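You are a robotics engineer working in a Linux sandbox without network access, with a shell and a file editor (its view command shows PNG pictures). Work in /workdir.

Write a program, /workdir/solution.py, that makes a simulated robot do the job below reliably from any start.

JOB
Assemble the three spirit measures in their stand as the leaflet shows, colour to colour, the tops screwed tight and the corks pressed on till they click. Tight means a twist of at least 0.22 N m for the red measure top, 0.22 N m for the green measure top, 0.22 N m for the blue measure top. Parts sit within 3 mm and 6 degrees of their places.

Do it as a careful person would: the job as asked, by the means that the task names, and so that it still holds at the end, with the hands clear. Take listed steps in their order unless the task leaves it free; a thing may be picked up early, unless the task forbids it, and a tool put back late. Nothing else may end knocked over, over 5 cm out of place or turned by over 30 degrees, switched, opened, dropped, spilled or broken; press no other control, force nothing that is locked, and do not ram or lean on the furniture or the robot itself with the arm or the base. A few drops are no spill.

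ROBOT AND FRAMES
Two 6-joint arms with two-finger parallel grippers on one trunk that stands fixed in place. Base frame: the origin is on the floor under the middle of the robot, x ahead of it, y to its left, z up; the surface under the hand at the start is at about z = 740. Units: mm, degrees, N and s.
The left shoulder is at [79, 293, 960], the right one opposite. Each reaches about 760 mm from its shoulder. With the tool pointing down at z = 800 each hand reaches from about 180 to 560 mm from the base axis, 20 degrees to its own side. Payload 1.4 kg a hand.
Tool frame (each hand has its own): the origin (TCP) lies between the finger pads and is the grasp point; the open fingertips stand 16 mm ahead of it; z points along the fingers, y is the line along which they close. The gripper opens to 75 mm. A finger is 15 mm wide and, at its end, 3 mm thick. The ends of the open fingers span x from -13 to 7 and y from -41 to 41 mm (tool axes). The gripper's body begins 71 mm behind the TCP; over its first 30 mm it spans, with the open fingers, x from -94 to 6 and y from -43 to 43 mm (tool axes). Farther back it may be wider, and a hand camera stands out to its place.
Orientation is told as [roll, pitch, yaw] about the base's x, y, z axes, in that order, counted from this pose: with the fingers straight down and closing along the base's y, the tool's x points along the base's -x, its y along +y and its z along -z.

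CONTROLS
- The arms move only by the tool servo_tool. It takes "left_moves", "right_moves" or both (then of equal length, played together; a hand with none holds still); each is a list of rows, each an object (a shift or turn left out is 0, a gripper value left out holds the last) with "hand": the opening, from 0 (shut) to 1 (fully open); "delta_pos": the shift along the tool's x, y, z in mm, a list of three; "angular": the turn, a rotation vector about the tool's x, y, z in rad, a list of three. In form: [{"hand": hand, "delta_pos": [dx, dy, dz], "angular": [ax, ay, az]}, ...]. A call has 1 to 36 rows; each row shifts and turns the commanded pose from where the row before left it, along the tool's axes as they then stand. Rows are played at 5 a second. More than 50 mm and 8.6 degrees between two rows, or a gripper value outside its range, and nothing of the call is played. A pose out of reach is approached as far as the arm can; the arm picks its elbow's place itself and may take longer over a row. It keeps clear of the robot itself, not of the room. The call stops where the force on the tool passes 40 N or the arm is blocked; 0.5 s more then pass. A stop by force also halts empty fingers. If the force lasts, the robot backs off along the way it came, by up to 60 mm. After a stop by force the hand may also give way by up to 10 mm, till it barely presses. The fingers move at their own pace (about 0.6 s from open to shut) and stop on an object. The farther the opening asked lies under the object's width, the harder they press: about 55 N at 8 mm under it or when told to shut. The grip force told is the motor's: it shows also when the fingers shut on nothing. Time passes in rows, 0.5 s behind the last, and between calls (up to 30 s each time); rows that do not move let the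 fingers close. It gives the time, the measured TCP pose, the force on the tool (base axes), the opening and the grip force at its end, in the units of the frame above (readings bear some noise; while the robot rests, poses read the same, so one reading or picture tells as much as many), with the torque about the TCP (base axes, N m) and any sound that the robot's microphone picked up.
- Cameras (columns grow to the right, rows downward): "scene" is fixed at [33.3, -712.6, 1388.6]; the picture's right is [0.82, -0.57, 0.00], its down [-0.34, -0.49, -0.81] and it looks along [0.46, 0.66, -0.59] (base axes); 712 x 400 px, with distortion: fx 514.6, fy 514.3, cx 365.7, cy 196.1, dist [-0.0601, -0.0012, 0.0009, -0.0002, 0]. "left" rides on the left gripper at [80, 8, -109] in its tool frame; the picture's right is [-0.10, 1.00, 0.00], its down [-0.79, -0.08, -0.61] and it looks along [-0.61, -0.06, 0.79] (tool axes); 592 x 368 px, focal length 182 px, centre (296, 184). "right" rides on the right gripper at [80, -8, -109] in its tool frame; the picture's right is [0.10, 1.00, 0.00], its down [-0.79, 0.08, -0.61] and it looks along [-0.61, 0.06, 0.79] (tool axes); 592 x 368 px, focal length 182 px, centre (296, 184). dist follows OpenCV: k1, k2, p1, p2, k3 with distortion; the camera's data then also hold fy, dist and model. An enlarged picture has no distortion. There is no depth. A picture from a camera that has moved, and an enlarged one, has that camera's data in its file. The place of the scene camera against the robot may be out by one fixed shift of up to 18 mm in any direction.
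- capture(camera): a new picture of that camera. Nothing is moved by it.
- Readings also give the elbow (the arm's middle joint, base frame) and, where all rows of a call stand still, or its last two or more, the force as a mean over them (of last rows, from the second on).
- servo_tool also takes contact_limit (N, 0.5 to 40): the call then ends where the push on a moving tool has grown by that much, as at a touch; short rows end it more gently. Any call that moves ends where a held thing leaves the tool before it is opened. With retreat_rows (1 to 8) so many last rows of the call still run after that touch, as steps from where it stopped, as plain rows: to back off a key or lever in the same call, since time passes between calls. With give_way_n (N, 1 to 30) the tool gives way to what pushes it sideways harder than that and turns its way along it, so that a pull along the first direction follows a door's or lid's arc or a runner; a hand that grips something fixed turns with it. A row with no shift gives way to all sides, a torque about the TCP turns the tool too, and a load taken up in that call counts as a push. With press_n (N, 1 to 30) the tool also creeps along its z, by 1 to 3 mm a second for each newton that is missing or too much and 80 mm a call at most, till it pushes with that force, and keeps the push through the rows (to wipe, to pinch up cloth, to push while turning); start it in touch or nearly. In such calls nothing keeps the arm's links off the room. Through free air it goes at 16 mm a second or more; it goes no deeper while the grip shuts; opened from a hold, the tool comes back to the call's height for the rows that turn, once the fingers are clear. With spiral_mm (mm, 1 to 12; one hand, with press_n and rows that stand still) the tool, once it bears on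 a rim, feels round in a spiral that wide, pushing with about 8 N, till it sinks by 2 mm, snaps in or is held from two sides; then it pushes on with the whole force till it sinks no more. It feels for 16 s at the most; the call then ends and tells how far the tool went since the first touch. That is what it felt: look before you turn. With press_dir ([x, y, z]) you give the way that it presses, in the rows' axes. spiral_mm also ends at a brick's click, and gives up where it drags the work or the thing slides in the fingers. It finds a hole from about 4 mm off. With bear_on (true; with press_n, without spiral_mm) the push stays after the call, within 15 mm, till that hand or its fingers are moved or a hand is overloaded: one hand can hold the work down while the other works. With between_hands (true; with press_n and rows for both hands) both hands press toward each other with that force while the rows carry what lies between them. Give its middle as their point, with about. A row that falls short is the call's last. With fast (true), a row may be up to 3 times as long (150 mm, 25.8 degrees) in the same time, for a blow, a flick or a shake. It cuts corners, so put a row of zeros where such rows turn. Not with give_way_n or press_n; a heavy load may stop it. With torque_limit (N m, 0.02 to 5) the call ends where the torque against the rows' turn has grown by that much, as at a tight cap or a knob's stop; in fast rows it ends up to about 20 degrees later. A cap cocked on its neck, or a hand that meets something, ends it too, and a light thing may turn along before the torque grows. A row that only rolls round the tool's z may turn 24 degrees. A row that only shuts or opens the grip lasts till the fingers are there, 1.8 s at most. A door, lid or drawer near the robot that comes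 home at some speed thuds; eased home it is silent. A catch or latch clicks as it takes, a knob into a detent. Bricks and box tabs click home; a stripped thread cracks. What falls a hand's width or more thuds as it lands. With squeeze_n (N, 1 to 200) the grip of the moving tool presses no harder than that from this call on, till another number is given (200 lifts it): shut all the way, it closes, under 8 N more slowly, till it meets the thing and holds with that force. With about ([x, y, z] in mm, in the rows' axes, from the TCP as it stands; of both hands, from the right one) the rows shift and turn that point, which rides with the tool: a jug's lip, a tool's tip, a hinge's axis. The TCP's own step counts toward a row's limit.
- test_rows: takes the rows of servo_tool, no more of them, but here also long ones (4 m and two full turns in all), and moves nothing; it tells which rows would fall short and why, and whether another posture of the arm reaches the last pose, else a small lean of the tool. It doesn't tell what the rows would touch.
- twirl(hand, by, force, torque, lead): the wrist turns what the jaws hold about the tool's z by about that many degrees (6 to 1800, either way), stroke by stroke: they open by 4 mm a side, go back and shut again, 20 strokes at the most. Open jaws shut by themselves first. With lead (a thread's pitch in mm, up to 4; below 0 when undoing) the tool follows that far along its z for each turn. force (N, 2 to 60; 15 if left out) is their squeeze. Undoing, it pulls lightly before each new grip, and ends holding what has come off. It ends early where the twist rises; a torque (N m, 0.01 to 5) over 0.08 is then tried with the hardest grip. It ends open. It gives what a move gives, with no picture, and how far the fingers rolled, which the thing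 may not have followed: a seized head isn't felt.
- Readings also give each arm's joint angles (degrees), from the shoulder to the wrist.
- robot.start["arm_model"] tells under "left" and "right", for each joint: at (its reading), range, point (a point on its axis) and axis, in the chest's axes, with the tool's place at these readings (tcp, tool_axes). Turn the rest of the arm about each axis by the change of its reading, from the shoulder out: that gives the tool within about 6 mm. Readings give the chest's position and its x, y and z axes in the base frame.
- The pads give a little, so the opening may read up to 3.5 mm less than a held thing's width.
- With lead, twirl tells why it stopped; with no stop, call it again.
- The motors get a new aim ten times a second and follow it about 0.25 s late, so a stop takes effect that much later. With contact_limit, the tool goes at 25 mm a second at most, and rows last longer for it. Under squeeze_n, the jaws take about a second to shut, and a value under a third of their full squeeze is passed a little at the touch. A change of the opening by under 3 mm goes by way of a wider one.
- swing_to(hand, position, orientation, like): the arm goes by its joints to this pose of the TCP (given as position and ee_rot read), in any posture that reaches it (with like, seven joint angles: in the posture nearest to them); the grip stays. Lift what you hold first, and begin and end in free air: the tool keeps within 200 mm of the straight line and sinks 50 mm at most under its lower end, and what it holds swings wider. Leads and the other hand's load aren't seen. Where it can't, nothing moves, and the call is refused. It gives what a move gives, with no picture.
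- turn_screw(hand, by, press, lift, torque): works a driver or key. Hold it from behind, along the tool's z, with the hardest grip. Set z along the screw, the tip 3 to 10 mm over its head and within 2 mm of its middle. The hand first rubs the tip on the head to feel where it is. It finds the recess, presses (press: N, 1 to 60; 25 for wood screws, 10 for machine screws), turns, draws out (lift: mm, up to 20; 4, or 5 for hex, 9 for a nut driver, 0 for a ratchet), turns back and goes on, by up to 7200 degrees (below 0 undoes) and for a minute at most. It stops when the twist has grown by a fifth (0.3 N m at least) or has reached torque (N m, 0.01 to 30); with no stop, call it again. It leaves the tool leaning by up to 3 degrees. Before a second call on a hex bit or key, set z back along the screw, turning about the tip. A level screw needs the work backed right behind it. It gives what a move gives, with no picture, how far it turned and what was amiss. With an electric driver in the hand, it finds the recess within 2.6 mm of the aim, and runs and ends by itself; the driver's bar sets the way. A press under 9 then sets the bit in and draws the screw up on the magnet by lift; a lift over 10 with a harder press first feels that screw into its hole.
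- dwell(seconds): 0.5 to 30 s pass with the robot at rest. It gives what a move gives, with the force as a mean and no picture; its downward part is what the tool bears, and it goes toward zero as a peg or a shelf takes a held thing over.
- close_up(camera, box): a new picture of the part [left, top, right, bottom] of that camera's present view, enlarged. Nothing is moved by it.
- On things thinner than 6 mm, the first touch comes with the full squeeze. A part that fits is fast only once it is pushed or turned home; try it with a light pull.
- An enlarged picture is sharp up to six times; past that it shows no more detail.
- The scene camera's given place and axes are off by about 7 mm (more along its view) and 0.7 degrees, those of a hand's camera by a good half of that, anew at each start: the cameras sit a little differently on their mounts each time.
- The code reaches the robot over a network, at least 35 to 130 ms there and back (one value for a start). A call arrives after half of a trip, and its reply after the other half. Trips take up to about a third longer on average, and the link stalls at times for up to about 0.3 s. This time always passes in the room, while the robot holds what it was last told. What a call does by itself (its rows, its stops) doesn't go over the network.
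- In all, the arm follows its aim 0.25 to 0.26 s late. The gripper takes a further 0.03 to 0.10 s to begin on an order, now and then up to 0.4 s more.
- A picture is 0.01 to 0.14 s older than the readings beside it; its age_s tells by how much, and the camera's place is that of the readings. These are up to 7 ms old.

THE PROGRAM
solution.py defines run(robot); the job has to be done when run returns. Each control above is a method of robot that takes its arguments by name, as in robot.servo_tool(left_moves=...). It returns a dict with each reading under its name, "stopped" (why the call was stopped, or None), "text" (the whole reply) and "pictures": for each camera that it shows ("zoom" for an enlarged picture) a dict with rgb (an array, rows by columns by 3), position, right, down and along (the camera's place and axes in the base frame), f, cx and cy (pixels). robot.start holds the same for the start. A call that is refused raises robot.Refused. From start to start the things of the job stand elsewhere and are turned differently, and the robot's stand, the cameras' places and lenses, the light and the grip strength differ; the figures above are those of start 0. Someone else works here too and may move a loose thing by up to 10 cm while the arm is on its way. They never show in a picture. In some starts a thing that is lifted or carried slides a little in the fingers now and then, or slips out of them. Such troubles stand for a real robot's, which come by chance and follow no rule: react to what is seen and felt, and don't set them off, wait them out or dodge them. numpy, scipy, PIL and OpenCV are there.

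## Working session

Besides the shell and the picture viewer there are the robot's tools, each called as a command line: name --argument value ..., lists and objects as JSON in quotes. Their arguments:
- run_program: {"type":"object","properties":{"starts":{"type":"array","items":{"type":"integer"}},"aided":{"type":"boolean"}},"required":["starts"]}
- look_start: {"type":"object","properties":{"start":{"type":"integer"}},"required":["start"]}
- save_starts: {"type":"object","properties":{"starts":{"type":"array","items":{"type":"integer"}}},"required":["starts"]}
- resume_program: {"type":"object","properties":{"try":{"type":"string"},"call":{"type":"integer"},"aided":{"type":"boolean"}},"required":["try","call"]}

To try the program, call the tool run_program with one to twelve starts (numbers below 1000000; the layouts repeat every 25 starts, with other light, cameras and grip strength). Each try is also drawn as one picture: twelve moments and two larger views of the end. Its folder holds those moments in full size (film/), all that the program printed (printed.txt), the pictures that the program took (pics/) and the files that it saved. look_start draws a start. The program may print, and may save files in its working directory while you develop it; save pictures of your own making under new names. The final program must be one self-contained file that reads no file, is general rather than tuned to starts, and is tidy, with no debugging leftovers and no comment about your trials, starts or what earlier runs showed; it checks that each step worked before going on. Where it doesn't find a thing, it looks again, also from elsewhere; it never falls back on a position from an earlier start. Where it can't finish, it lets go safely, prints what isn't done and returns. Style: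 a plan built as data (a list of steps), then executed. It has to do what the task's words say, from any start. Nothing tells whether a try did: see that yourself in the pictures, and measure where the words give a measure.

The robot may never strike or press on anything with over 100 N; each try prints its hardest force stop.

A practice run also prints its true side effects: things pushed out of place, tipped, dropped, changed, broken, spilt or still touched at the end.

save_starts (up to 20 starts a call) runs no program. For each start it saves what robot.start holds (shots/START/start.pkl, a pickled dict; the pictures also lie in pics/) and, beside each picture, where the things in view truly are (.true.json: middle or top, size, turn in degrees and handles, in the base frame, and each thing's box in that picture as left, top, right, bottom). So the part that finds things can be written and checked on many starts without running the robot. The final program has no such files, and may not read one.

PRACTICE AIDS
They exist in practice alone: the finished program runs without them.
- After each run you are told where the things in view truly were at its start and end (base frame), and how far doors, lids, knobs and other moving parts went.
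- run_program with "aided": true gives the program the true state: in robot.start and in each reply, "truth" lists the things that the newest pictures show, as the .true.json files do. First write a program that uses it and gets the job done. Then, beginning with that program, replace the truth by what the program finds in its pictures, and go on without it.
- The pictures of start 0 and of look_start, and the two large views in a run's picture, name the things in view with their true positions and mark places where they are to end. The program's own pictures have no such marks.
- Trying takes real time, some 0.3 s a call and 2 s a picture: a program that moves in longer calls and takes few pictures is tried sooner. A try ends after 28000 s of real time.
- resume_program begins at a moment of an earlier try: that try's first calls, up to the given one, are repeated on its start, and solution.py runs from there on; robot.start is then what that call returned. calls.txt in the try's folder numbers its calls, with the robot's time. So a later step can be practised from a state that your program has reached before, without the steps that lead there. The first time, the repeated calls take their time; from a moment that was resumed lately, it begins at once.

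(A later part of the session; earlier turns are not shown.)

View /workdir/pics/m.png

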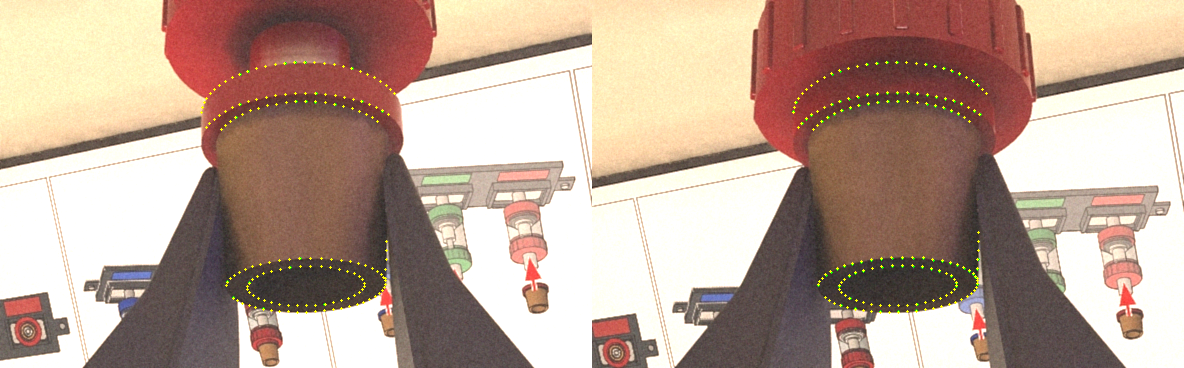

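```bash
cd /workdir; ls; cmp solution.py old/final1.py && echo same; wc -l dev/*.py solution.py; cat dev/k_fit.py
```

```text
a1.py
a2.py
a3.py
a4.py
a5.py
a6.py
a7.py
b2.py
bench.py
bias.py
build.sh
c9.py
dev
e10.py
e11.py
e12.py
e13.py
e6.py
e7.py
e8.py
e9.py
fartest.py
hb.sh
layouts.pkl
lietest.py
lint.py
old
out.txt
p2.py
pics
plantest.py
rb.sh
reach.py
refit.py
refit2.py
runs
scanstat.py
shots
solution.py
st.py
start0
stress.py
stress2.py
stress3.py
sv.py
sv2.py
test.pkl
tidy.sh
same
   111 dev/a_kin.py
   337 dev/b_vision.py
   186 dev/c_shapes.py
   283 dev/d_arm.py
    37 dev/dbg.py
   146 dev/e_room.py
    66 dev/f_calib.py
    81 dev/g_survey.py
   307 dev/h_plan.py
   176 dev/i_job.py
   255 dev/j_work.py
   261 dev/k_fit.py
    82 dev/l_main.py
    12 dev/mont.py
    18 dev/plot.py
    64 dev/tools.py
  2249 solution.py
  4671 total


# ---------------------------------------------------------------- putting the measures together
AIM_WITHIN = {'body': 0.7, 'spool': 0.4, 'glass': 0.8, 'top': 0.4, 'cork': 0.5}
CHAMFER = {'body': 2.2, 'spool': 1.2, 'glass': 2.0, 'top': 1.2, 'cork': 1.5}      # how deep the way in is narrowest
RESTS_OVER = {'top': 4.2, 'cork': 2.5}       # above home, before it is screwed or pressed
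SETTLES = {'body': 4.0, 'spool': 4.0, 'glass': 1.8}      # from so high above home it goes down by itself
BIASES = (0.0, -0.7, 0.7, 0.0, -1.4, 1.4)    # where to try along the line of sight, which a picture tells least well
IN_STAND = (4, 4, 3, 0.5, 0.5, 2)
TIGHT = 0.42                                 # N m beyond the joints' friction; 0.22 is asked for


class Fitter(Handler):
    """Puts the parts in place, screws the tops and presses the corks."""

    def __init__(self, robot):
        super().__init__(robot)
        self.base = Pose()                   # the frame of the measure worked on, as it was last seen
        self.rod_offset = np.zeros(3)        # of the rod's tip from the axis of the glass round it

    def see_pocket(self, arm, colour):
        pocket = self.room.pocket(colour)
        view = self.look(arm, pocket(block(45, 50, -5, 12)))
        view.screens = [screen for screen in view.screens if screen[0] is not STAND]
        fit = locate(view, STAND, self.room.stand, (4, 4, 3, 0.5, 0.5, 1), 6)
        P('   stand sup %.2f' % fit.support, fit.pose.t - self.room.stand.t, np.degrees(rotlog(fit.pose.R @ self.room.stand.R.T))) #D
        if fit.support < SEEN:
            raise Stuck('the stand is not seen')
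        return fit.pose * self.room.stand.inv() * pocket

    def see_base(self, arm, part):
        """The frame of the part's measure, on the floor of its pocket, as told by what the part goes onto."""
        if part.kind == 'body':
            return self.see_pocket(arm, part.colour)
        under = self.room.parts[{'top': 'glass', 'cork': 'top'}.get(part.kind, 'body'), part.colour]
        if part.kind == 'glass':      # the glass hides much of the body, so the stand has to tell how far off it is
            inside = upright(self.room.pocket(part.colour).inv() * under.pose)
            expected = self.see_pocket(arm, part.colour) * Pose(inside.R, inside.t * [0.7, 0.7, 0])
            fit = self.see(arm, under, expected, (1.5, 1.5, 0.02, 0.3, 0.3, 2), 3, [(10, BOSS + 5)])
        else:
            spans = [(15, BOSS + 5), (under.height - 25, np.inf)] if part.kind == 'spool' else [(0, np.inf)]
            fit = self.see(arm, under, under.pose, IN_STAND, 7, spans)
        if fit.support < SEEN:
            raise Stuck(f'the {under} is not seen in its place')
        return fit.pose.nudged(self.rod_offset * (part.kind == 'top')) * Pose(t=-UP * seat(under)[0])

    def see_rod(self, arm, top):
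        """The glass has some play round the rod, so the rod's tip is looked for by itself."""
        self.rod_offset = np.zeros(3)
        expected = self.see_base(arm, top) * Pose(t=UP * seat(top)[1])
        view = self.look(arm, expected(block(6, 6, -9, 1)), self.room.measure(top.colour)[:3])
        fit = locate(view, ROD_TIP, expected, (1.2, 1.2, 0.02, 0.1, 0.1, 0.1), 3)
        P('   rod sup %.2f' % fit.support, fit.count, fit.pose.t - expected.t, 'ray', unit(expected.t - view.pose.t)) #D
        LOG.append(('rod', pack(view), fit.pose.R, fit.pose.t, expected.t)) #D
        if fit.support > SEEN:
            self.rod_offset = fit.pose.t - expected.t

    def see_both(self, arm):
        """The frame of the held part's measure, and the part's own pose."""
        now = self.see_held(arm)
        self.base = self.see_base(arm, arm.held)
        return self.base, now

    def line_up(self, arm, like, bias):
        """Brings the held part to just above where a dip of the shoulder takes it in. Gives the measure's frame."""
        part, within = arm.held, AIM_WITHIN[arm.held.kind]
        for attempt in range(7):
            base, now = self.see_both(arm)
            base, slant = base.nudged(bias * unit(now.t - arm.camera().t)), arm.slant(now.t)
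            goal = self.tool_for(arm, base * Pose(t=UP * seat(part)[1]), like).nudged(CHAMFER[part.kind] * np.r_[slant, 0])
            place = goal * arm.grasp
            shift, turn = place.t - now.t, np.degrees(rotlog(place.R @ now.R.T))
            turn = np.linalg.norm(turn if part.kind == 'body' else turn[:2])
            miss = np.linalg.norm(shift[:2] - slant * shift[2])
            P('  align', shift[:2] - slant * shift[2], 'gap %.1f' % -shift[2], np.degrees(rotlog(place.R @ now.R.T))) #D
            gone_in = shift[2] > 1.7 and np.linalg.norm(shift[:2]) < 2.5 and part.kind != 'body'
            if gone_in or (miss < within * (1 + 0.15 * attempt) and -7 < shift[2] < -0.5 and turn < 2.2 + 0.1 * attempt):
                return base
            hover = 4.0 * np.r_[slant, 1]
            if np.linalg.norm(shift + hover) > 5 or turn > 3:
                self.shift(arm, goal.nudged(hover + UP), 40)
            elif shift[2] > -0.5:
                arm.dip(-4, now.t)
            slack = (0.5 * within, 1.8, 1.0, 1.0 if part.kind == 'body' else 5.0)
            arm.settle(goal.nudged(hover), place.t + hover, slack, 12, slant, place.t[2])
        raise Stuck(f'the {part} could not be lined up')

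    def height(self, arm):
        base, now = self.see_both(arm)
        P('  at', base.inv()(now.t) - UP * seat(arm.held)[0], 'tilt %.1f' % angle_between(base.axis, now.axis), 'F', arm.reply[arm.side + '_contact_force']) #D
        return base.inv()(now.t)[2]

    def insert(self, arm, like):
        """Tries the held part on, lightly, till it is seen to have gone in and down."""
        part, entry = arm.held, seat(arm.held)[1]
        inside = -0.6 if part.kind == 'body' else -1.7
        untried, tried = list(BIASES), []
        while untried and len(tried) < 8:
            tried.append(untried.pop(0))
            base = self.line_up(arm, like, tried[-1])
            point = (arm.tool() * arm.grasp).t
            arm.dip(max(base.inv()(point)[2] - entry + 6, 1), point)
            over = self.height(arm) - entry
            if inside < over < -0.9:
                arm.dip(7, point)
                over = self.height(arm) - entry
            P('  DIP', part.kind, 'bias %.1f over %.1f' % (tried[-1], over), 'IN' if over < inside else 'MISS') #D
            if over >= inside:
                arm.dip(-5, point)
            elif self.lower(arm, base, like):
                return
            else:
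                P('  NOT DOWN') #D
                self.shift(arm, self.tool_for(arm, base * Pose(t=UP * (entry + 5)), like), 30)
            told = max(over / unit(point - arm.camera().t)[2], -2.5)      # a touch too high tells the bias
            if over > 0.3 and min(abs(told - bias) for bias in tried) > 0.5:
                untried.insert(0, told)
        raise Stuck(f'the {part} does not go in')

    def lower(self, arm, base, like):
        """Takes the held part straight down, pressing a little more each time. Whether it got there."""
        part = arm.held
        rest = seat(part)[0] + RESTS_OVER.get(part.kind, 0)
        for deeper in (0.5, 2, 4, 7):
            if deeper > 0.5 or base.inv()((arm.tool() * arm.grasp).t)[2] > rest + 1.5:
                self.shift(arm, self.tool_for(arm, base * Pose(t=UP * (rest - deeper)), like), 30, free=False)
            over = self.height(arm) - rest
            if over < 1.3:
                break
        return over < SETTLES.get(part.kind, 1.3)

    def press(self, arm):
        """Pushes the held cork down, a little harder each time, till it clicks."""
        q = arm.links.copy()
        for push in (3, 5, 7, 10, 13, 16):
            if 'snap' not in arm.heard:
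                arm.play([q + arm.friction.lag(q, 0) + arm.strain(q, arm.grasp.t, push)] * 4)
                P('  press', push, rd(arm)) #D
        arm.relax()
        if 'snap' not in arm.heard and self.height(arm) > seat(arm.held)[0] + 0.7:
            raise Stuck(f'the {arm.held} does not click')

    def sits(self, arm, part, slack=0.0):
        """Whether a part is seen in its place; notes its pose."""
        fit = self.see(arm, part, part.pose, (3, 3, 3, 2, 2, 3), 6, [(0, BOSS + 5 if part.kind == 'body' else np.inf)])
        if fit.support < SEEN:
            return False
        inside = self.see_base(arm, part).inv() * fit.pose
        off, tilt = inside.t - UP * seat(part)[0], angle_between(inside.axis, UP)
        P('  SITS', part, off, 'tilt %.1f' % tilt) #D
        part.pose = self.room.pocket(part.colour) * inside
        highest = 1.6 + slack + RESTS_OVER['top'] * (part.kind == 'top')
        return np.linalg.norm(off[:2]) < 3 + slack and -2 - slack < off[2] < highest and tilt < 3.5

    def fit(self, kind, colour):
        part = self.room.parts[kind, colour]
        if part.place == 'unknown':
            self.free_hands()
            self.find(part)
        if part.place == 'stand':
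            if self.sits_from_afar(part):
                return
            part.place = 'table'
        arm = self.fetch(part)
        P('FIT', part, arm.reply['clock']) #D
        like = self.planner.fitting_pose(arm)
        part.failed.append(like)
        self.go(arm, like.nudged(UP * (seat(part)[2] - seat(part)[0])))
        arm.heard.clear()
        if kind == 'top':
            self.see_rod(arm, part)
        if kind == 'glass':
            self.shift(arm, self.tool_for(arm, self.see_both(arm)[0] * Pose(t=UP * (BOSS + HOVER)), like), 50)
        self.insert(arm, like)
        if kind == 'cork':
            self.press(arm)
        part.failed.pop()
        self.let_go(arm, 'stand')
        sits = self.sits(arm, part)
        self.withdraw(arm, part)
        if not sits:
            raise Stuck(f'the {part} does not sit in its place')

    def sits_from_afar(self, part, slack=0.5):
        arm, eyes = self.nearer(part.pose.t), []
        for _ in range(3):
            self.watch(arm, part.pose(part.block(0, 50)), (190, 230), eyes, (14, 27, 40))
            eyes.append(arm.camera().t)
            if self.sits(arm, part, slack):
                return True
        return False

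    def see_top(self, arm, top):
        """Notes where the top stands; gives the gap between it and its glass."""
        fit = self.see(arm, top, top.pose, (4, 4, 3, 1, 1, 3), 7)
        if fit.support < SEEN or angle_between(fit.pose.axis, UP) > 5:
            raise Stuck(f'the {top} is not seen upright in its place')
        top.pose = Pose(t=fit.pose.t)
        return self.see_base(arm, top).inv()(fit.pose.t)[2] - seat(top)[0]

    def arc(self, arm, start, axis, degrees, sink=0.0):
        """The joint path that turns the tool clockwise about an upright axis."""
        shares = eased(int(abs(degrees) / 7.5) + 1)
        return [arm.joints(start.nudged(-UP * sink * share, -UP * np.radians(degrees * share), axis)) for share in shares]

    def tighten(self, arm, top, degrees, idle):
        """Turns on in small steps and feels for the twist. Gives the twist beyond the idle readings."""
        start, angle, twist = arm.tool(), 0.0, 0.0
        while angle < degrees and twist < TIGHT:
            angle += 9.0 if twist < 0.1 else 3.0
            arm.follow(self.arc(arm, start, top.pose.t, angle, 1.0)[-1:], 2, False)
            twist = arm.twist() - (np.median(idle) if idle else 0.15)
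            idle += [arm.twist()] if twist < 0.08 else []
            P('    turn %.0f twist %.2f' % (angle, twist), rd(arm)) #D
            if arm.reply['stopped']:
                break
        return twist

    def screw(self, colour):
        """Screws a top down stroke by stroke: with a light grip while it runs free, with a firm one at the end."""
        top = self.room.parts['top', colour]
        arm, hold, first, last = self.planner.screwing(top)
        P('SCREW', colour, arm.side, 'lean %.0f' % np.degrees(np.arccos(-hold.pose.axis[2])), first, last, arm.reply['clock']) #D
        stroke, run, idle, twists = first - last, 0.0, [], []

        def grip_at(heading):
            return Pose(t=top.pose.t) * turned(heading) * hold.pose

        self.go(arm, grip_at(first).nudged(UP * 40), hold.width + 16)
        self.see_top(arm, top)
        self.shift(arm, grip_at(first), 60)
        while max(twists, default=0) < TIGHT and sum(twist > 0.3 for twist in twists) < 3:
            gap = self.see_top(arm, top)
            P('  STROKE run %.0f gap %.2f' % (run, gap), grip_at(first).t - arm.tool().t) #D
            if run > 2600:
                raise Stuck(f'the {top} does not get tight')
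            if np.linalg.norm(grip_at(first)(PAD) - arm.tool()(PAD)) > 1.2:
                arm.settle(grip_at(first), grip_at(first)(PAD), (0.6, 0.8, 1.0, 3.0), 4)
            near = gap < 1.4 or run > 780
            arm.grip(0, squeeze_n=50 if near else 6)
            arm.wait(3)
            if not arm.grips(hold.width):
                raise Stuck(f'the fingers missed the {top}')
            if near:
                twists.append(self.tighten(arm, top, stroke, idle))
            else:
                arm.follow(self.arc(arm, arm.tool(), top.pose.t, stroke, 1.3), free=False)
                idle.append(arm.twist())
                P('    end', rd(arm)) #D
            run += stroke
            arm.grip(hold.width + 16)
            if arm.adrift:
                arm.swing(arm.q)
            done = np.degrees(rotlog(grip_at(first).R @ arm.tool().R.T)[2])
            arm.follow(self.arc(arm, grip_at(first - done), top.pose.t, -done))
        gap = self.see_top(arm, top)
        P('  TIGHT', twists, 'gap %.2f' % gap) #D
        self.withdraw(arm, top)
        if gap > 1.2:
            raise Stuck(f'the {top} has jammed before it was down')
        print(f'The {top} is screwed down with {max(twists):.2f} N m.')
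```

```bash
cd /workdir; cat dev/j_work.py; cat dev/l_main.py
```

```text
# ---------------------------------------------------------------- taking parts up and setting them down
SQUEEZE = {'body': 45.0, 'spool': 35.0, 'glass': 25.0, 'top': 35.0, 'cork': 30.0}
SEEN = 0.33      # the least support of a fit close by


def angle_between(a, b):
    return np.degrees(np.arccos(np.clip(a @ b, -1, 1)))


class Handler(Crew):
    """Finds, takes, carries and sets down single parts."""

    def __init__(self, robot):
        super().__init__(robot)
        self.planner = Planner(self.arms, self.room)

    def see(self, arm, part, expected, spread, reach, spans=((0, np.inf),)):
        """Fits a part near its expected pose, with one enlarged picture for each stretch of it."""
        views = [self.look(arm, expected(part.block(*span)), [part], 4 + 0.6 * reach) for span in spans]
        fit = locate(views[0], part.shape, expected, spread, reach)
        if part.kind == 'body' and part.place != 'stand' and fit.support > 0.25:
            other = turn_foot(views[0], part, fit.pose)
            if angle_between(other.R[:, 0], fit.pose.R[:, 0]) > 4:
                fit = best_fit([fit, refine(views[:1], part.shape, other, other, spread)])
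        if len(views) > 1:
            fit = refine(views, part.shape, fit.pose, expected, spread, (4, 2, 1.5, 1.5))
        P('   see', part, 'sup %.2f' % fit.support, fit.count, fit.pose.t - expected.t, np.degrees(rotlog(fit.pose.R @ expected.R.T))) #D
        LOG.append(('see', part.kind, part.colour, part.place, pack(views[0]), fit.pose.R, fit.pose.t, expected.R, expected.t, arm.gap, arm.tool().R, arm.tool().t, arm.side, arm.bent(), fit.support, arm.reply['clock'])) #D
        return fit

    def lose(self, part, why):
        """Forgets where a part is, but for the place where it was last."""
        for arm in self.arms.values():
            if arm.held is part:
                arm.held, part.pose = None, arm.tool() * arm.grasp
        part.place = 'unknown'
        raise Stuck(f'the {part} {why}')

    def see_held(self, arm):
        """Checks that the part is still in the fingers, and measures how it sits there. Gives its pose."""
        part, tool = arm.held, arm.tool()
        if arm.gap < 2.5:
            self.lose(part, 'has slipped out of the fingers')
        expected, spans = tool * arm.grasp, [(0, BOSS + 5 if part.kind == 'body' else np.inf)]
        fit = self.see(arm, part, expected, (3, 3, 3, 2, 2, 3), 5, spans)
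        if fit.support < 0.45:
            view = self.look(arm, expected(part.block(*spans[0])), [part], 30)
            swung = [expected.nudged(turn=tool.R[:, 1] * np.radians(k), about=tool(PAD)) for k in range(-42, 43, 6)]
            rough = locate(view, part.shape, expected, (12, 12, 12, 4, 4, 4), 20, swung)
            fit = best_fit([fit, self.see(arm, part, rough.pose, (4, 4, 4, 4, 4, 4), 5, spans)])
        if fit.support < (SEEN if part.kind == 'glass' else 0.4):
            raise Stuck(f'the {part} is not seen in the fingers')
        moved = (tool * arm.grasp).inv() * fit.pose #D
        if np.linalg.norm(moved.t) > 2.5 or angle_between(moved.axis, UP) > 3: P('  SLID', part, moved.t, np.degrees(rotlog(moved.R)), arm.reply['clock']) #D
        arm.grasp = tool.inv() * fit.pose
        return fit.pose

    def look_at_seat(self, part):
        """A part that was lost over its measure may have dropped into its place; a cork would still have to be pressed."""
        home, eyes = self.planner.home(part), []
        arm = self.nearer(home.t)
        while len(eyes) < 2 and part.place == 'unknown':
            self.watch(arm, home(part.block(0, 50)), (190, 230), eyes, (14, 27, 40))
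            eyes.append(arm.camera().t)
            fit, spare = self.look_closer(arm, part, home, True)
            if spare > 0 and np.linalg.norm((fit.pose.t - home.t)[:2]) < 8:
                part.pose, part.place = fit.pose, 'table' if part.kind == 'cork' else 'stand'

    def look_again(self, part):
        """Forgets a part and its neighbours and looks for them anew: any of them may have been moved or mistaken."""
        near = [other for other in self.room.placed()
                if other.place == 'table' and np.linalg.norm(other.pose.t - part.pose.t) < 90]
        for other in near:
            other.place = 'unknown'
        self.search(near, part.pose.t[:2] + [[-112], [112]], 2, True)

    def find(self, part):
        """Looks for a part, standing or fallen, round the place where it was last; then on the whole table."""
        if part.pose and np.linalg.norm((part.pose.t - self.planner.home(part).t)[:2]) < 25:
            self.look_at_seat(part)
        for reach in (112, 225) if part.pose else ():
            self.search([part], part.pose.t[:2] + [[-reach], [reach]], 2 if reach < 200 else 1, True)
        self.search([part], WORK_AREA, 2, True)
        if part.place == 'unknown':
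            raise Stuck(f'the {part} was not found')

    def reach_for(self, move):
        """Brings the fingers to their hold on a part, looking at it on the way down."""
        arm, part = move.arm, move.part
        P('PICK', part, arm.side, 'merit %.1f' % move.merit, part.pose.t, 'lean %.0f' % np.degrees(np.arccos(-move.hold.pose.axis[2])), move.action, arm.reply['clock']) #D
        goal = part.pose * move.hold.pose
        tilts = 0.7 if part.pose.axis[2] > 0.999 else 4
        part.failed.append(goal)
        self.go(arm, goal.nudged(UP * self.planner.rise(part, part.pose)), move.hold.width + 22)
        for looks in range(8):
            fit = self.see(arm, part, part.pose, (6, 6, 3, tilts, tilts, 5), 5 if looks else 12)
            if fit.support < (SEEN if looks else LEAST_SUPPORT[part.kind]):
                self.lose(part, 'is not seen where it was')
            turn = np.degrees(np.linalg.norm(rotlog(fit.pose.R @ part.pose.R.T)))
            pad = move.hold.pose(PAD)
            goal, part.pose = goal.nudged(fit.pose(pad) - part.pose(pad)), fit.pose
            if turn > 10:
                raise Stuck(f'the {part} has been turned')
            way = goal.t - arm.tool().t
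            P('  off', way) #D
            arm.goal = goal #D
            if way[2] < -18 or (way[2] < -6 and np.linalg.norm(way[:2]) > 4.5):
                self.shift(arm, goal.nudged(UP * 10), 70)
            elif np.linalg.norm(way) > 7:
                self.shift(arm, goal, 50)
            else:
                if np.linalg.norm(way) > 1.8:
                    arm.settle(goal, slack=(1.0, 0.8, 1.0, 2.0), tries=4)
                if max(np.linalg.norm(way) - 1.5, np.linalg.norm(goal.t - arm.tool().t)) < 1.8 + 0.2 * looks:
                    return
        raise Stuck(f'the fingers could not be brought to the {part}')

    def drag(self, move):
        """Slides a part over the table in a light pinch, which a slight downward push keeps from riding up."""
        arm, part = move.arm, move.part
        way = move.target.t - part.pose.t
        self.reach_for(move)
        arm.dip(10, arm.tool().t)
        arm.follow([arm.links], free=False, push=3.5)
        arm.hand = 0.0
        arm.play([arm.aim] * 8, squeeze_n=6)
        P('  pinched', arm.gap) #D
        if arm.gap > 10 and not arm.follow(arm.line(arm.tool().nudged(way), 25), free=False, push=3.5):
            part.pose = part.pose.nudged(way)
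        arm.grip(move.hold.width + 26)
        arm.wait(2)
        self.withdraw(arm, part)
        fit = self.see(arm, part, part.pose, ON_TABLE, 15)
        if fit.support < LEAST_SUPPORT[part.kind]:
            self.lose(part, 'has not come along')
        part.pose = fit.pose

    def pick(self, move):
        arm, part = move.arm, move.part
        self.reach_for(move)
        arm.grip(0, squeeze_n=SQUEEZE[part.kind])
        arm.wait(4)
        P('  gripped', arm.gap, arm.reply[arm.side + '_grasp_force'], arm.goal.t - arm.tool().t) #D
        if not arm.grips(move.hold.width):
            arm.grip(move.hold.width + 22)
            raise Stuck(f'the fingers missed the {part}')
        grasp = arm.tool().inv() * part.pose
        middle = grasp(UP * move.hold.pose(PAD)[2])
        square = np.cross([0, 1, 0], grasp.axis) * np.arcsin(grasp.axis[1]) / np.hypot(grasp.axis[0], grasp.axis[2])
        arm.grasp = grasp.nudged([0, -middle[1], 0], square, middle)
        arm.held, arm.width, arm.troubles, part.place = part, move.hold.width, 0, 'hand'
        part.failed.pop()
        lift = self.planner.rise(part, part.pose)
        self.shift(arm, arm.tool().nudged(UP * (lift if lift > 80 else 30)), 60)
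        self.see_held(arm)

    def tool_for(self, arm, place, like):
        """The tool's pose that has the held part at this place, a round part turned to keep the tool like the given one."""
        turn = (place.inv() * like * arm.grasp).R
        angle = np.arctan2(turn[1, 0] - turn[0, 1], turn[0, 0] + turn[1, 1])
        angle = np.round(angle / np.pi) * np.pi if arm.held.kind == 'body' else angle
        return place * Pose(rot(2, angle)) * arm.grasp.inv()

    def let_go(self, arm, place):
        part = arm.held
        part.pose = arm.tool() * arm.grasp
        arm.grip(arm.gap + 16)
        arm.wait(2)
        arm.held, part.place = None, place

    def withdraw(self, arm, part):
        """Lifts the hand straight up, clear of a part."""
        self.shift(arm, raised(arm, arm.tool(), arm.tool().t[2] + self.planner.rise(part, part.pose) - 10), 70)

    def set_down(self, arm):
        """Leaves the held part on a free spot of the table."""
        part, target = arm.held, self.planner.putting_down(arm)
        P('SET DOWN', part, target.t, target.axis, arm.reply['clock']) #D
        goal = target * arm.grasp.inv()
        self.go(arm, goal.nudged(UP * HOVER))
        if angle_between(self.see_held(arm).axis, target.axis) > 7:
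            raise Stuck(f'the {part} has swung in the fingers')
        goal = goal.nudged(UP * (TABLE - part.lowest(goal * arm.grasp)))
        self.shift(arm, goal.nudged(UP * 4), 30)
        arm.settle(goal.nudged(UP * 3), target.t, (3.0, 1.5, 1.0, 6.0), 3)
        now = arm.tool() * arm.grasp
        arm.dip(part.lowest(now) - TABLE + 5, now.t)
        P('  down', (arm.tool() * arm.grasp).t - target.t) #D
        self.let_go(arm, 'table')
        if target.axis[2] > 0.7:
            lowest = part.pose(-unit(part.pose.R[2] * [1, 1, 0] + 1e-9) * min(part.radius, 21))
            part.pose = part.pose.nudged(turn=rotlog(upright(part.pose).R @ part.pose.R.T), about=lowest)
        fit = self.see(arm, part, part.pose, (4, 4, 3, 0.7, 0.7, 5) if target.axis[2] > 0.7 else FALLEN_ANYHOW, 8)
        part.pose, part.staged = fit.pose, True
        self.withdraw(arm, part)
        if fit.support < LEAST_SUPPORT[part.kind]:
            self.lose(part, 'is not seen where it was set down')

    def lay_aside(self, arm):
        """The last resort for a held part: unseen, it is lowered onto a free spot as upright as may be, and let go."""
        part, obstacles, goals = arm.held, self.room.obstacles(), []
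        for spot, lean in itertools.product(self.planner.free_spots(part, [arm]), range(-30, 61, 10)):
            R = tool_rot(bearing(arm.side, spot), lean)
            goal = part.resting(R @ arm.grasp.R).nudged(spot + UP) * arm.grasp.inv()
            if merit(arm, *stacked([goal]), 60, hand_points(arm.side, arm.gap + 16), obstacles)[0] > 0:
                goals.append(goal)
        if not goals:
            raise Stuck(f'there is no place to let go of the {part}')
        goal = max(goals, key=lambda goal: round((goal * arm.grasp).axis[2], 3))
        self.go(arm, goal.nudged(UP * 30))
        self.shift(arm, goal, 30, free=False)
        self.let_go(arm, 'unknown')
        self.withdraw(arm, part)

    def free_hands(self):
        for arm in self.arms.values():
            if arm.held and arm.troubles < 4:
                self.set_down(arm)
            elif arm.held:
                self.lay_aside(arm)

    def stage(self, move):
        self.pick(move)
        self.set_down(move.arm)

    def advance(self, part, **options):
        """Makes the next move for a part's sake."""
        move = self.planner.next_move(part, **options)
        if move.merit <= 0:
            self.look_again(part)
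            raise Stuck(f'the {part} cannot be reached')
        getattr(self, move.action)(move)

    def make_room(self):
        """Fetches the parts that the growing measures would shut in."""
        self.free_hands()
        parts = list(self.room.parts.values())
        for i, part in enumerate(parts):
            if part.place == 'unknown':
                self.find(part)
            later = self.planner.taking_merit(part, finished=True, without=parts[:i])
            if later < 3 and self.planner.taking_merit(part, without=parts[:i]) > later + 1:
                self.advance(part, staged=True)

    def fetch(self, part):
        """Gets a part into a hand, held so that it can go into its measure. Gives that arm."""
        for _ in range(7):
            arm = self.active
            if arm.held is part and arm.troubles < 2 and self.planner.fitting_pose(arm):
                return arm
            self.free_hands()
            self.advance(part)
        raise Stuck(f'no good grip on the {part} was found')

    def inspect(self, colour):
        """Looks once more whether a measure stands in its pocket with its cork on."""
        for kind in ('body', 'cork'):
            if not self.sits_from_afar(self.room.parts[kind, colour], 1.5):
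                raise Stuck(f'the {colour} {kind} is not seen in its place')

    def on_thread(self, arm):
        """Whether the held top is so far down on its rod that lifting it would lift the measure."""
        x, y, z = self.base.inv()((arm.tool() * arm.grasp).t)
        return np.hypot(x, y) < 3 and z < seat(arm.held)[1] - 1.7

    def recover(self):
        """After a step has gone wrong: opens an empty hand and lifts the hand clear."""
        arm = self.active
        if arm is None:
            return
        arm.relax()
        arm.troubles += 1
        if arm.held and arm.gap < max(arm.width - 9, 2.5):
            arm.held.pose, arm.held.place, arm.held = arm.tool() * arm.grasp, 'unknown', None
        if arm.held and arm.held.kind == 'top' and self.on_thread(arm):
            self.let_go(arm, 'stand')
        elif not arm.held:
            arm.grip(min(arm.gap + 14, OPEN))
        up = raised(arm, arm.tool(), min(arm.tool().t[2] + 90, 920))
        if up:
            arm.move(up, 50)

    def clear(self):
        """Sets down what is still held, and takes the hands away."""
        self.free_hands()
        if self.active:
            self.go(self.active, parking(self.active.side))


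# ---------------------------------------------------------------- the job
TRIES = 6      # of each step


def plan():
    """The steps in the leaflet's order: (title, what it needs, what it gives, method, arguments)."""
    steps = [('finding the stand and the parts', None, 'map', 'survey', ()),
             ('fetching the parts that would be shut in', 'map', 'room', 'make_room', ())]
    last = dict.fromkeys(COLOURS, 'map')
    for kind, colour in itertools.product(KINDS, COLOURS):
        steps.append((f'fitting the {kind} of the {colour} measure', last[colour], (kind, colour), 'fit', (kind, colour)))
        last[colour] = kind, colour
        if kind == 'top':
            steps.append((f'screwing the {colour} top tight', last[colour], ('twist', colour), 'screw', (colour,)))
            last[colour] = 'twist', colour
    steps += [(f'checking the {colour} measure', last[colour], ('check', colour), 'inspect', (colour,)) for colour in COLOURS]
    return steps + [('taking the hands away', None, 'clear', 'clear', ())]


def attempt(job, method, arguments):
    """Runs a step till it has worked. Gives None, or what went wrong last."""
    for _ in range(TRIES):
        try:
            checkpoint(job, '%s %s' % (method, arguments)) #D
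            return getattr(job, method)(*arguments)
        except (Stuck, ValueError, job.robot.Refused) as error:
            trouble = error
            P('TROUBLE', error, job.active and job.active.reply['clock']) #D
            job.recover()
    return trouble


def run(robot):
    robot = Counted(robot) #D
    job, steps, done = Fitter(robot), plan(), {None}
    if 'STATE' in globals(): restore(job, STATE); k = ['%s %s' % s[3:] for s in steps].index(STATE['label']); done |= {s[2] for s in steps[:k]}; steps = steps[k:][:globals().get('STEPS', 99)] #D
    for title, needs, gives, method, arguments in steps:
        trouble = attempt(job, method, arguments) if needs in done else 'an earlier step failed'
        if trouble:
            print(f'Not done: {title} ({trouble}).')
        else:
            done.add(gives)
        dump() #D
    if all(('check', colour) in done for colour in COLOURS):
        print('The three measures are assembled.')
    P('END', job.active.reply['clock'], robot.n) #D
```

```bash
cd /workdir; cat dev/d_arm.py; cat tidy.sh build.sh rb.sh; cat /tmp/wide.py; cat /tmp/ev.py
```

```text
# ---------------------------------------------------------------- one arm
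OPEN = 75.0
PAD = np.array([0.0, 0.0, 8.0])             # the point of the tool that is brought onto a part's axis
LAG = np.radians([0.45, 1.0, 1.0, 0.9, 0.78, 0.8])           # friction: how far a joint stays behind its aim
PLAY = np.radians([0.16, 0.08, 0.04, 0.03, 0.13, 0.07])      # backlash between a link and its motor
FLEX = np.radians([0.0, 0.06, -0.15, 0.55, 0.0, 0.0])        # sag of a link for each N m of its own weight
LEAST_STEP = np.radians([0.06, 0.3, 0.35, 0.28, 0.2, 0.2])   # a joint that breaks loose goes this far at least
STEP_DOUBT = np.radians([0.07, 0.18, 0.25, 0.18, 0.12, 0.12])
STIFFNESS = np.array([80.0, 80.0, 80.0, 10.0, 10.0, 10.0])   # N m for each radian between a joint and its aim


def nominal_mount(side):
    s = SIGN[side]
    right, along = unit(np.array([0.0972 * s, 0.9953, 0.0])), np.array([-0.6087, 0.0594 * s, 0.791])
    along = unit(along - right * (along @ right))
    return Pose(np.c_[right, np.cross(along, right), along], [80.0, -8.0 * s, -109.6])


def weight_torques(side, q):
    """What the arm's own weight puts on each joint, roughly, in N m."""
    points, axes, _, R = chain(side, q)
    links = [(1.2, (points[1] + points[2]) / 2, 2), (1.0, (points[2] + points[3]) / 2, 3), (0.4, points[3], 3),
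             (0.4, points[4], 4), (0.7, points[4] + 70 * R[:, 2], 6)]
    torques = np.zeros(6)
    for mass, centre, joints in links:
        torques[:joints] += mass * 9.81e-3 * (np.cross(centre - points, -UP) * axes).sum(1)[:joints]
    return torques


def between(a, b, share):
    return Pose(rotvec(share * rotlog(b.R @ a.R.T)) @ a.R, a.t + share * (b.t - a.t))


def eased(n):
    """Shares of a move of about n rows that begins and ends gently."""
    if n <= 2:
        return np.arange(1, n + 1) / n
    return np.interp(np.arange(1, n + 3), [0, 1, n, n + 2], [0, 0.5 / n, 1 - 0.7 / n, 1])


class Friction:
    """Each joint stays behind its aim by a band; the band's middle and width are learnt from every free move."""

    def __init__(self, side):
        self.side = side
        self.band = np.tile([0.0, 1.0], (6, 1))
        self.doubt = np.tile(np.diag([np.radians(0.3), 0.3]) ** 2, (6, 1, 1))

    def size(self, q):
        return LAG * (1 + [0, 0.075, 0.02, 0, 0, 0] * np.abs(weight_torques(self.side, q)))

    def lag(self, q, way):
        return self.band[:, 0] + way * self.band[:, 1] * self.size(q)

    def blur(self, degrees):
        self.doubt[:, 0, 0] += (LAG * degrees) ** 2

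    def learn(self, q, aim, way):
        nearly_straight = ik(self.side, *fk(self.side, aim))[1] < 25
        noise = 1.3 * STEP_DOUBT * (1 + 2 * nearly_straight * np.array([0, 1, 1, 1, 0, 0]))
        surprise = np.clip(aim - q - self.lag(q, way), -LAG, LAG)
        self.blur(0.06)
        self.doubt[:, 1, 1] += 0.015 ** 2
        for j in np.flatnonzero(way):
            slope = np.array([1.0, way[j] * self.size(q)[j]])
            gain = self.doubt[j] @ slope / (slope @ self.doubt[j] @ slope + noise[j] ** 2)
            self.band[j] += gain * surprise[j]
            self.doubt[j] -= np.outer(gain, slope @ self.doubt[j])


class Arm:
    """An arm with its calibration. Moves are planned joint by joint, so that friction can be made up for."""

    def __init__(self, robot, side):
        self.robot, self.side = robot, side
        self.offset, self.mount, self.friction = np.zeros(6), nominal_mount(side), Friction(side)
        self.hand, self.heard = 1.0, []
        self.held, self.grasp, self.width = None, None, 0.0      # the part in the fingers, its pose in the tool's frame
        self.troubles = 0                                        # steps that have gone wrong with this grip
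        self.links = read_joints(side, robot.start)
        self.take(robot.start)
        self.aim, self.adrift = self.q.copy(), True

    def take(self, reply):
        self.reply = reply
        self.q = read_joints(self.side, reply)
        self.links = np.clip(self.links, self.q - PLAY, self.q + PLAY)
        self.gap = reply[self.side + '_finger_gap']
        self.heard += [reply['heard']] if reply.get('heard') else []
        if reply.get('heard'): P('HEARD', reply['heard'], reply['clock']) #D

    def sag(self, q):
        return FLEX * weight_torques(self.side, q)

    def bent(self):
        """The links' angles, but for the joints' zero errors."""
        return self.links + self.sag(self.q)

    def tool(self):
        p, R = fk(self.side, self.bent() + self.offset)
        return Pose(R, p)

    def camera(self):
        return self.tool() * self.mount

    def joints(self, pose):
        q = ik(self.side, pose.t, pose.R)[0] - self.offset
        return q - self.sag(q)

    def pose_at(self, q):
        p, R = fk(self.side, q + self.sag(q) + self.offset)
        return Pose(R, p)

    def reaches(self, R, t, slack=5.0):
        return ik(self.side, t, R)[1] > slack

    def balls(self):
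        """The hand and what it holds, as balls in the tool's frame."""
        balls = hand_points(self.side, self.gap)
        if self.held:
            own = self.held.balls()
            balls = np.vstack([balls, np.c_[self.grasp(own[:, :3]), own[:, 3]]])
        return balls

    def grips(self, width):
        return max(width - 6, 2.5) < self.gap < width + 3

    def twist(self):
        """The torque against a clockwise turn about the upright, with the joints' friction in it."""
        return self.reply[self.side + '_wrist_torque'][2]

    def play(self, aims, hands=None, **options):
        """Sends joint aims as rows. Returns why the robot stopped, or None."""
        rows, last = [], Pose(*fk(self.side, self.aim)[::-1])
        for aim, hand in zip(aims, hands or itertools.repeat(self.hand)):
            first, goal = last, Pose(*fk(self.side, aim)[::-1])
            pieces = int(max(np.linalg.norm(goal.t - last.t) / 48, np.linalg.norm(rotlog(last.R.T @ goal.R)) / 0.145)) + 1
            for i in range(pieces):
                pose = between(first, goal, (i + 1) / pieces)
                step = last.inv() * pose
                rows.append({'delta_pos': step.t.tolist(), 'angular': rotlog(step.R).tolist(), 'hand': hand})
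                last = pose
        for i in range(0, len(rows), 36):
            self.take(self.robot.servo_tool(**{self.side + '_moves': rows[i:i + 36]}, **options))
            if self.reply['stopped']:
                P('STOPPED', self.reply['stopped'], self.reply[self.side + '_contact_force']) #D
                self.aim, self.adrift = self.q.copy(), True
                self.friction.blur(0.6)
                return self.reply['stopped']
        self.aim = np.array(aims[-1])
        return None

    def strain(self, q, point, push):
        """How far the aims must lead for a downward push (N) on a point of the tool."""
        return -1e-3 * push * jacobian(self.side, q + self.offset, self.pose_at(q)(point))[2] / STIFFNESS

    def follow(self, path, rest=3, free=True, push=0.0):
        """Takes the links along a path, each aim leading by the joint's friction and backlash, and by a downward push."""
        path = np.vstack([self.links, path])
        ways, way = np.zeros_like(path), np.zeros(6)
        for k in range(len(path) - 1, 0, -1):
            change = path[k] - path[k - 1]
            way = np.where(np.abs(change) > 1e-5, np.sign(change), way)
            ways[k] = way
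        ways[:, np.ptp(path, axis=0) < 0.4 * LEAST_STEP] = 0
        ways[0] = 0.8 * ways[1]
        aims = [q + PLAY * way + self.friction.lag(q, way) + self.strain(q, PAD, push) for q, way in zip(path, ways)]
        run = np.abs(np.where(ways[1:] == ways[-1], np.diff(path, axis=0), 0).sum(0))
        way = np.where(run > np.radians(0.5), ways[-1], 0)
        self.links = np.where(way != 0, path[-1] - way, self.links)
        self.friction.blur(0.25 * np.sqrt(np.abs(path[-1] - path[0]).max()))
        stopped = self.play(aims + aims[-1:] * rest)
        if free and rest and not stopped:
            LOG.append(('lag', self.side, self.q.copy(), self.aim.copy(), way.copy(), run, self.links - path[-1], self.friction.band.copy())) #D
            self.friction.learn(self.q, self.aim, way)
        return stopped

    def line(self, goal, speed=120.0, start=None):
        """Joint path for a straight move of the tool."""
        start = start or self.tool()
        length = max(np.linalg.norm(goal.t - start.t), 250 * np.linalg.norm(rotlog(goal.R @ start.R.T)))
        return [self.joints(between(start, goal, share)) for share in eased(int(5 * length / speed) + 1)]

    def move(self, goal, speed=120.0, **options):
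        return self.follow(self.line(goal, speed), **options)

    def swing(self, aim):
        """Goes by the joints to an aim in free air, which also tells exactly where the aim is."""
        p, R = fk(self.side, aim)
        M = R @ DOWN
        angles = np.degrees([np.arctan2(M[2, 1], M[2, 2]), -np.arcsin(M[2, 0]), np.arctan2(M[1, 0], M[0, 0])])
        try:
            self.take(self.robot.swing_to(hand=self.side, position=p.tolist(), orientation=angles.tolist(),
                                          like=list(self.reply[self.side + '_joint angles'])))
        except self.robot.Refused as refusal:
            P('SWING refused', refusal) #D
            return
        self.friction.band[:, 0] = np.clip(0.5 * self.friction.band[:, 0], -0.2 * LAG, 0.2 * LAG)
        self.friction.blur(0.15)
        self.aim, self.adrift = (self.q.copy(), True) if self.reply['stopped'] else (aim, False)

    def relax(self):
        """Takes the strain off every joint where it stands."""
        return self.play([self.q + self.friction.lag(self.q, 0)] * 2)

    def step(self, change):
        """Moves some links by a little and leaves the others stuck where they are."""
        way = np.sign(change)
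        goal = self.links + change + PLAY * way
        aim = goal + self.friction.lag(goal, way)
        loose = np.where(np.abs(change) < 1.3 * LEAST_STEP, 0.4 * LEAST_STEP * way, 0)
        was = self.links.copy() #D
        if not self.play([aim + loose, aim, aim]):
            self.friction.learn(self.q, self.aim, way)
        LOG.append(('step', self.side, change, self.links - was, aim - self.q, self.friction.band.copy())) #D

    def trim(self, shift, turn, at, slack, slant):
        """A small correction of the point at, made by the few joints that can make it best. False if none would help."""
        weights = np.diag(1 / np.array([slack[0], slack[0], slack[1], *np.radians([slack[2], slack[2], slack[3]])]))
        weights[:2, 2] = -np.asarray(slant) / slack[0]
        J, want = weights @ jacobian(self.side, self.q + self.offset, at), weights @ np.r_[shift, turn]
        best, least = None, want @ want
        for mask in range(1, 64):
            used = [j for j in range(6) if mask >> j & 1]
            change = np.zeros(6)
            A = J[:, used]
            change[used] = np.linalg.solve(A.T @ A + 300 * np.eye(len(used)), A.T @ want)
            change[used] = np.sign(change[used]) * np.maximum(np.abs(change[used]), LEAST_STEP[used])
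            cost = ((J @ change - want) ** 2).sum() + 0.25 * ((A * STEP_DOUBT[used]) ** 2).sum()
            if cost < least:
                best, least = change, cost
        if best is not None:
            self.step(best)
        return best is not None

    def settle(self, goal, at=None, slack=(0.5, 1.0, 0.8, 1.5), tries=4, slant=(0, 0), floor=0.0):
        """Trims the tool to a pose near by, going by the joints' readings; stops if the point at sinks below floor.

        slack weighs what is left at the point at: level and upright shift (mm), tilt and turn (degrees).
        """
        at = goal.t if at is None else at
        for _ in range(tries):
            now = self.tool()
            point = now(goal.inv()(at))
            self.trims = getattr(self, 'trims', 0) + 1 #D
            if point[2] < floor or not self.trim(at - point, rotlog(goal.R @ now.R.T), point, slack, slant):
                break

    def slant(self, point):
        """How far a point goes sideways for each millimetre that the shoulder alone raises it."""
        way = jacobian(self.side, self.q + self.offset, point)[:3, 1]
        return way[:2] / way[2]

    def dip(self, depth, point):
        """Lowers a point by the shoulder alone, so that no other joint slips on the way."""
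        angle = -depth / jacobian(self.side, self.q + self.offset, point)[2, 1]
        shares = np.linspace(0, 1, int(abs(depth) / 2.5) + 2)[1:]
        return self.follow([self.links + np.eye(6)[1] * angle * share for share in shares], 2, False)

    def wait(self, rows):
        return self.play([self.aim] * rows)

    def grip(self, gap, **options):
        """Opens or shuts the fingers where the arm stands; without strain, so that no joint breaks loose meanwhile."""
        before, self.hand = self.hand, float(np.clip(gap / OPEN, 0, 1))
        return self.play([self.q + self.friction.lag(self.q, 0)] * 4, [before] * 2 + [self.hand] * 2, **options)

    def look(self, points=None, margin=3.0):
        """A picture of the hand's camera, enlarged to the given points."""
        wide = View(np.zeros((368, 592, 3), np.uint8), self.camera(), 181.5, 296, 184)
        if points is not None:
            u = wide.project(points)
            lo, hi = np.clip(u.min(0) - margin, 0, wide.size), np.clip(u.max(0) + margin, 0, wide.size)
            half = np.maximum((hi - lo) / 2, wide.size / 12.2)
            middle = np.clip((lo + hi) / 2, half, wide.size - half)
        if points is None or (half / wide.size).max() > 0.42:
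            shot = self.robot.capture(camera=self.side)['pictures'][self.side]
        else:
            box = np.rint(np.r_[middle - half, middle + half]).astype(int).tolist()
            shot = self.robot.close_up(camera=self.side, box=box)['pictures']['zoom']
        return View(shot['rgb'], wide.pose, shot['f'], shot['cx'], shot['cy'], [(hand_shape(self.gap)[1], self.tool())])
#!/bin/bash
cd /workdir; { cat dev/head.txt; cat dev/[a-z]_*.py | grep -v '#D$'; } > solution.py; python3 -c "import ast;ast.parse(open('/workdir/solution.py').read())"
#!/bin/bash
cd /workdir; cat dev/[a-z]_*.py dev/dbg.py "$@" > solution.py; python3 -c "import ast;ast.parse(open('/workdir/solution.py').read())"
#!/bin/bash
# rb.sh run call [steps] : build with a saved state
cd /workdir; echo "STATE=$(cat runs/$1/state_$2.txt)" > /tmp/state.py; echo "STEPS=${3:-99}" >> /tmp/state.py; ./build.sh /tmp/state.py
import json,glob,os,sys,numpy as np
for d in sorted(glob.glob(f'runs/{sys.argv[1]}_start*')):
    rows=sorted((int(os.path.basename(f).split('_')[0]),json.load(open(f))) for f in glob.glob(d+'/pics/*_zoom.json'))
    H=[j['position'][2]-740 for n,j in rows]
    first=next(i for i in range(25,len(rows)) if max(H[i:i+4])<200 and rows[i][0]>100)
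    print(d[5:],'survey ends',rows[first][0],' '.join(f"{n}(f{j['f']:.0f},h{j['position'][2]-740:.0f})" for n,j in rows[first:] if j['f']<345 and j['position'][2]>740+205 or j['f']<270))
import glob,os,cv2,numpy as np
EV=[(17,313,314),(25,599,601),(25,1085,1086),(29,427,428),(29,1170,1171),(32,728,730),(32,1269,1270),(34,189,196),(34,668,669),(34,729,731),(20,343,344),(20,644,646),(21,616,617),(21,662,664),(22,540,541),(22,772,774),(22,1284,1285),(23,321,321),(23,1283,1287),(23,1315,1316),(24,722,724)]
rows=[]
for s,a,b in EV:
    N=sorted(int(os.path.basename(f).split('_')[0]) for f in glob.glob(f'runs/032_start{s}/pics/*_zoom.png'))
    i=N.index(a); k=N.index(b); pick=[N[i-3],N[i-2],N[i-1],a,b,N[k+1]]
    row=[]
    for n in pick:
        im=cv2.resize(cv2.imread(f'runs/032_start{s}/pics/{n:03d}_zoom.png'),(260,162),interpolation=cv2.INTER_AREA)
        cv2.putText(im,f'{s}:{n}',(3,14),0,0.5,(0,255,255),1); row.append(im)
    rows.append(np.hstack(row))
for k in range(3): cv2.imwrite(f'pics/ev{k}.png',np.vstack(rows[7*k:7*k+7]))
N=sorted(int(os.path.basename(f).split('_')[0]) for f in glob.glob('runs/032_start23/pics/*_zoom.png'))
cv2.imwrite('pics/ev3.png',np.vstack([np.hstack([cv2.resize(cv2.imread(f'runs/032_start23/pics/{n:03d}_zoom.png'),(390,243)) for n in N[len(N)-16+4*r:][:4]]) for r in range(4)]))
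```

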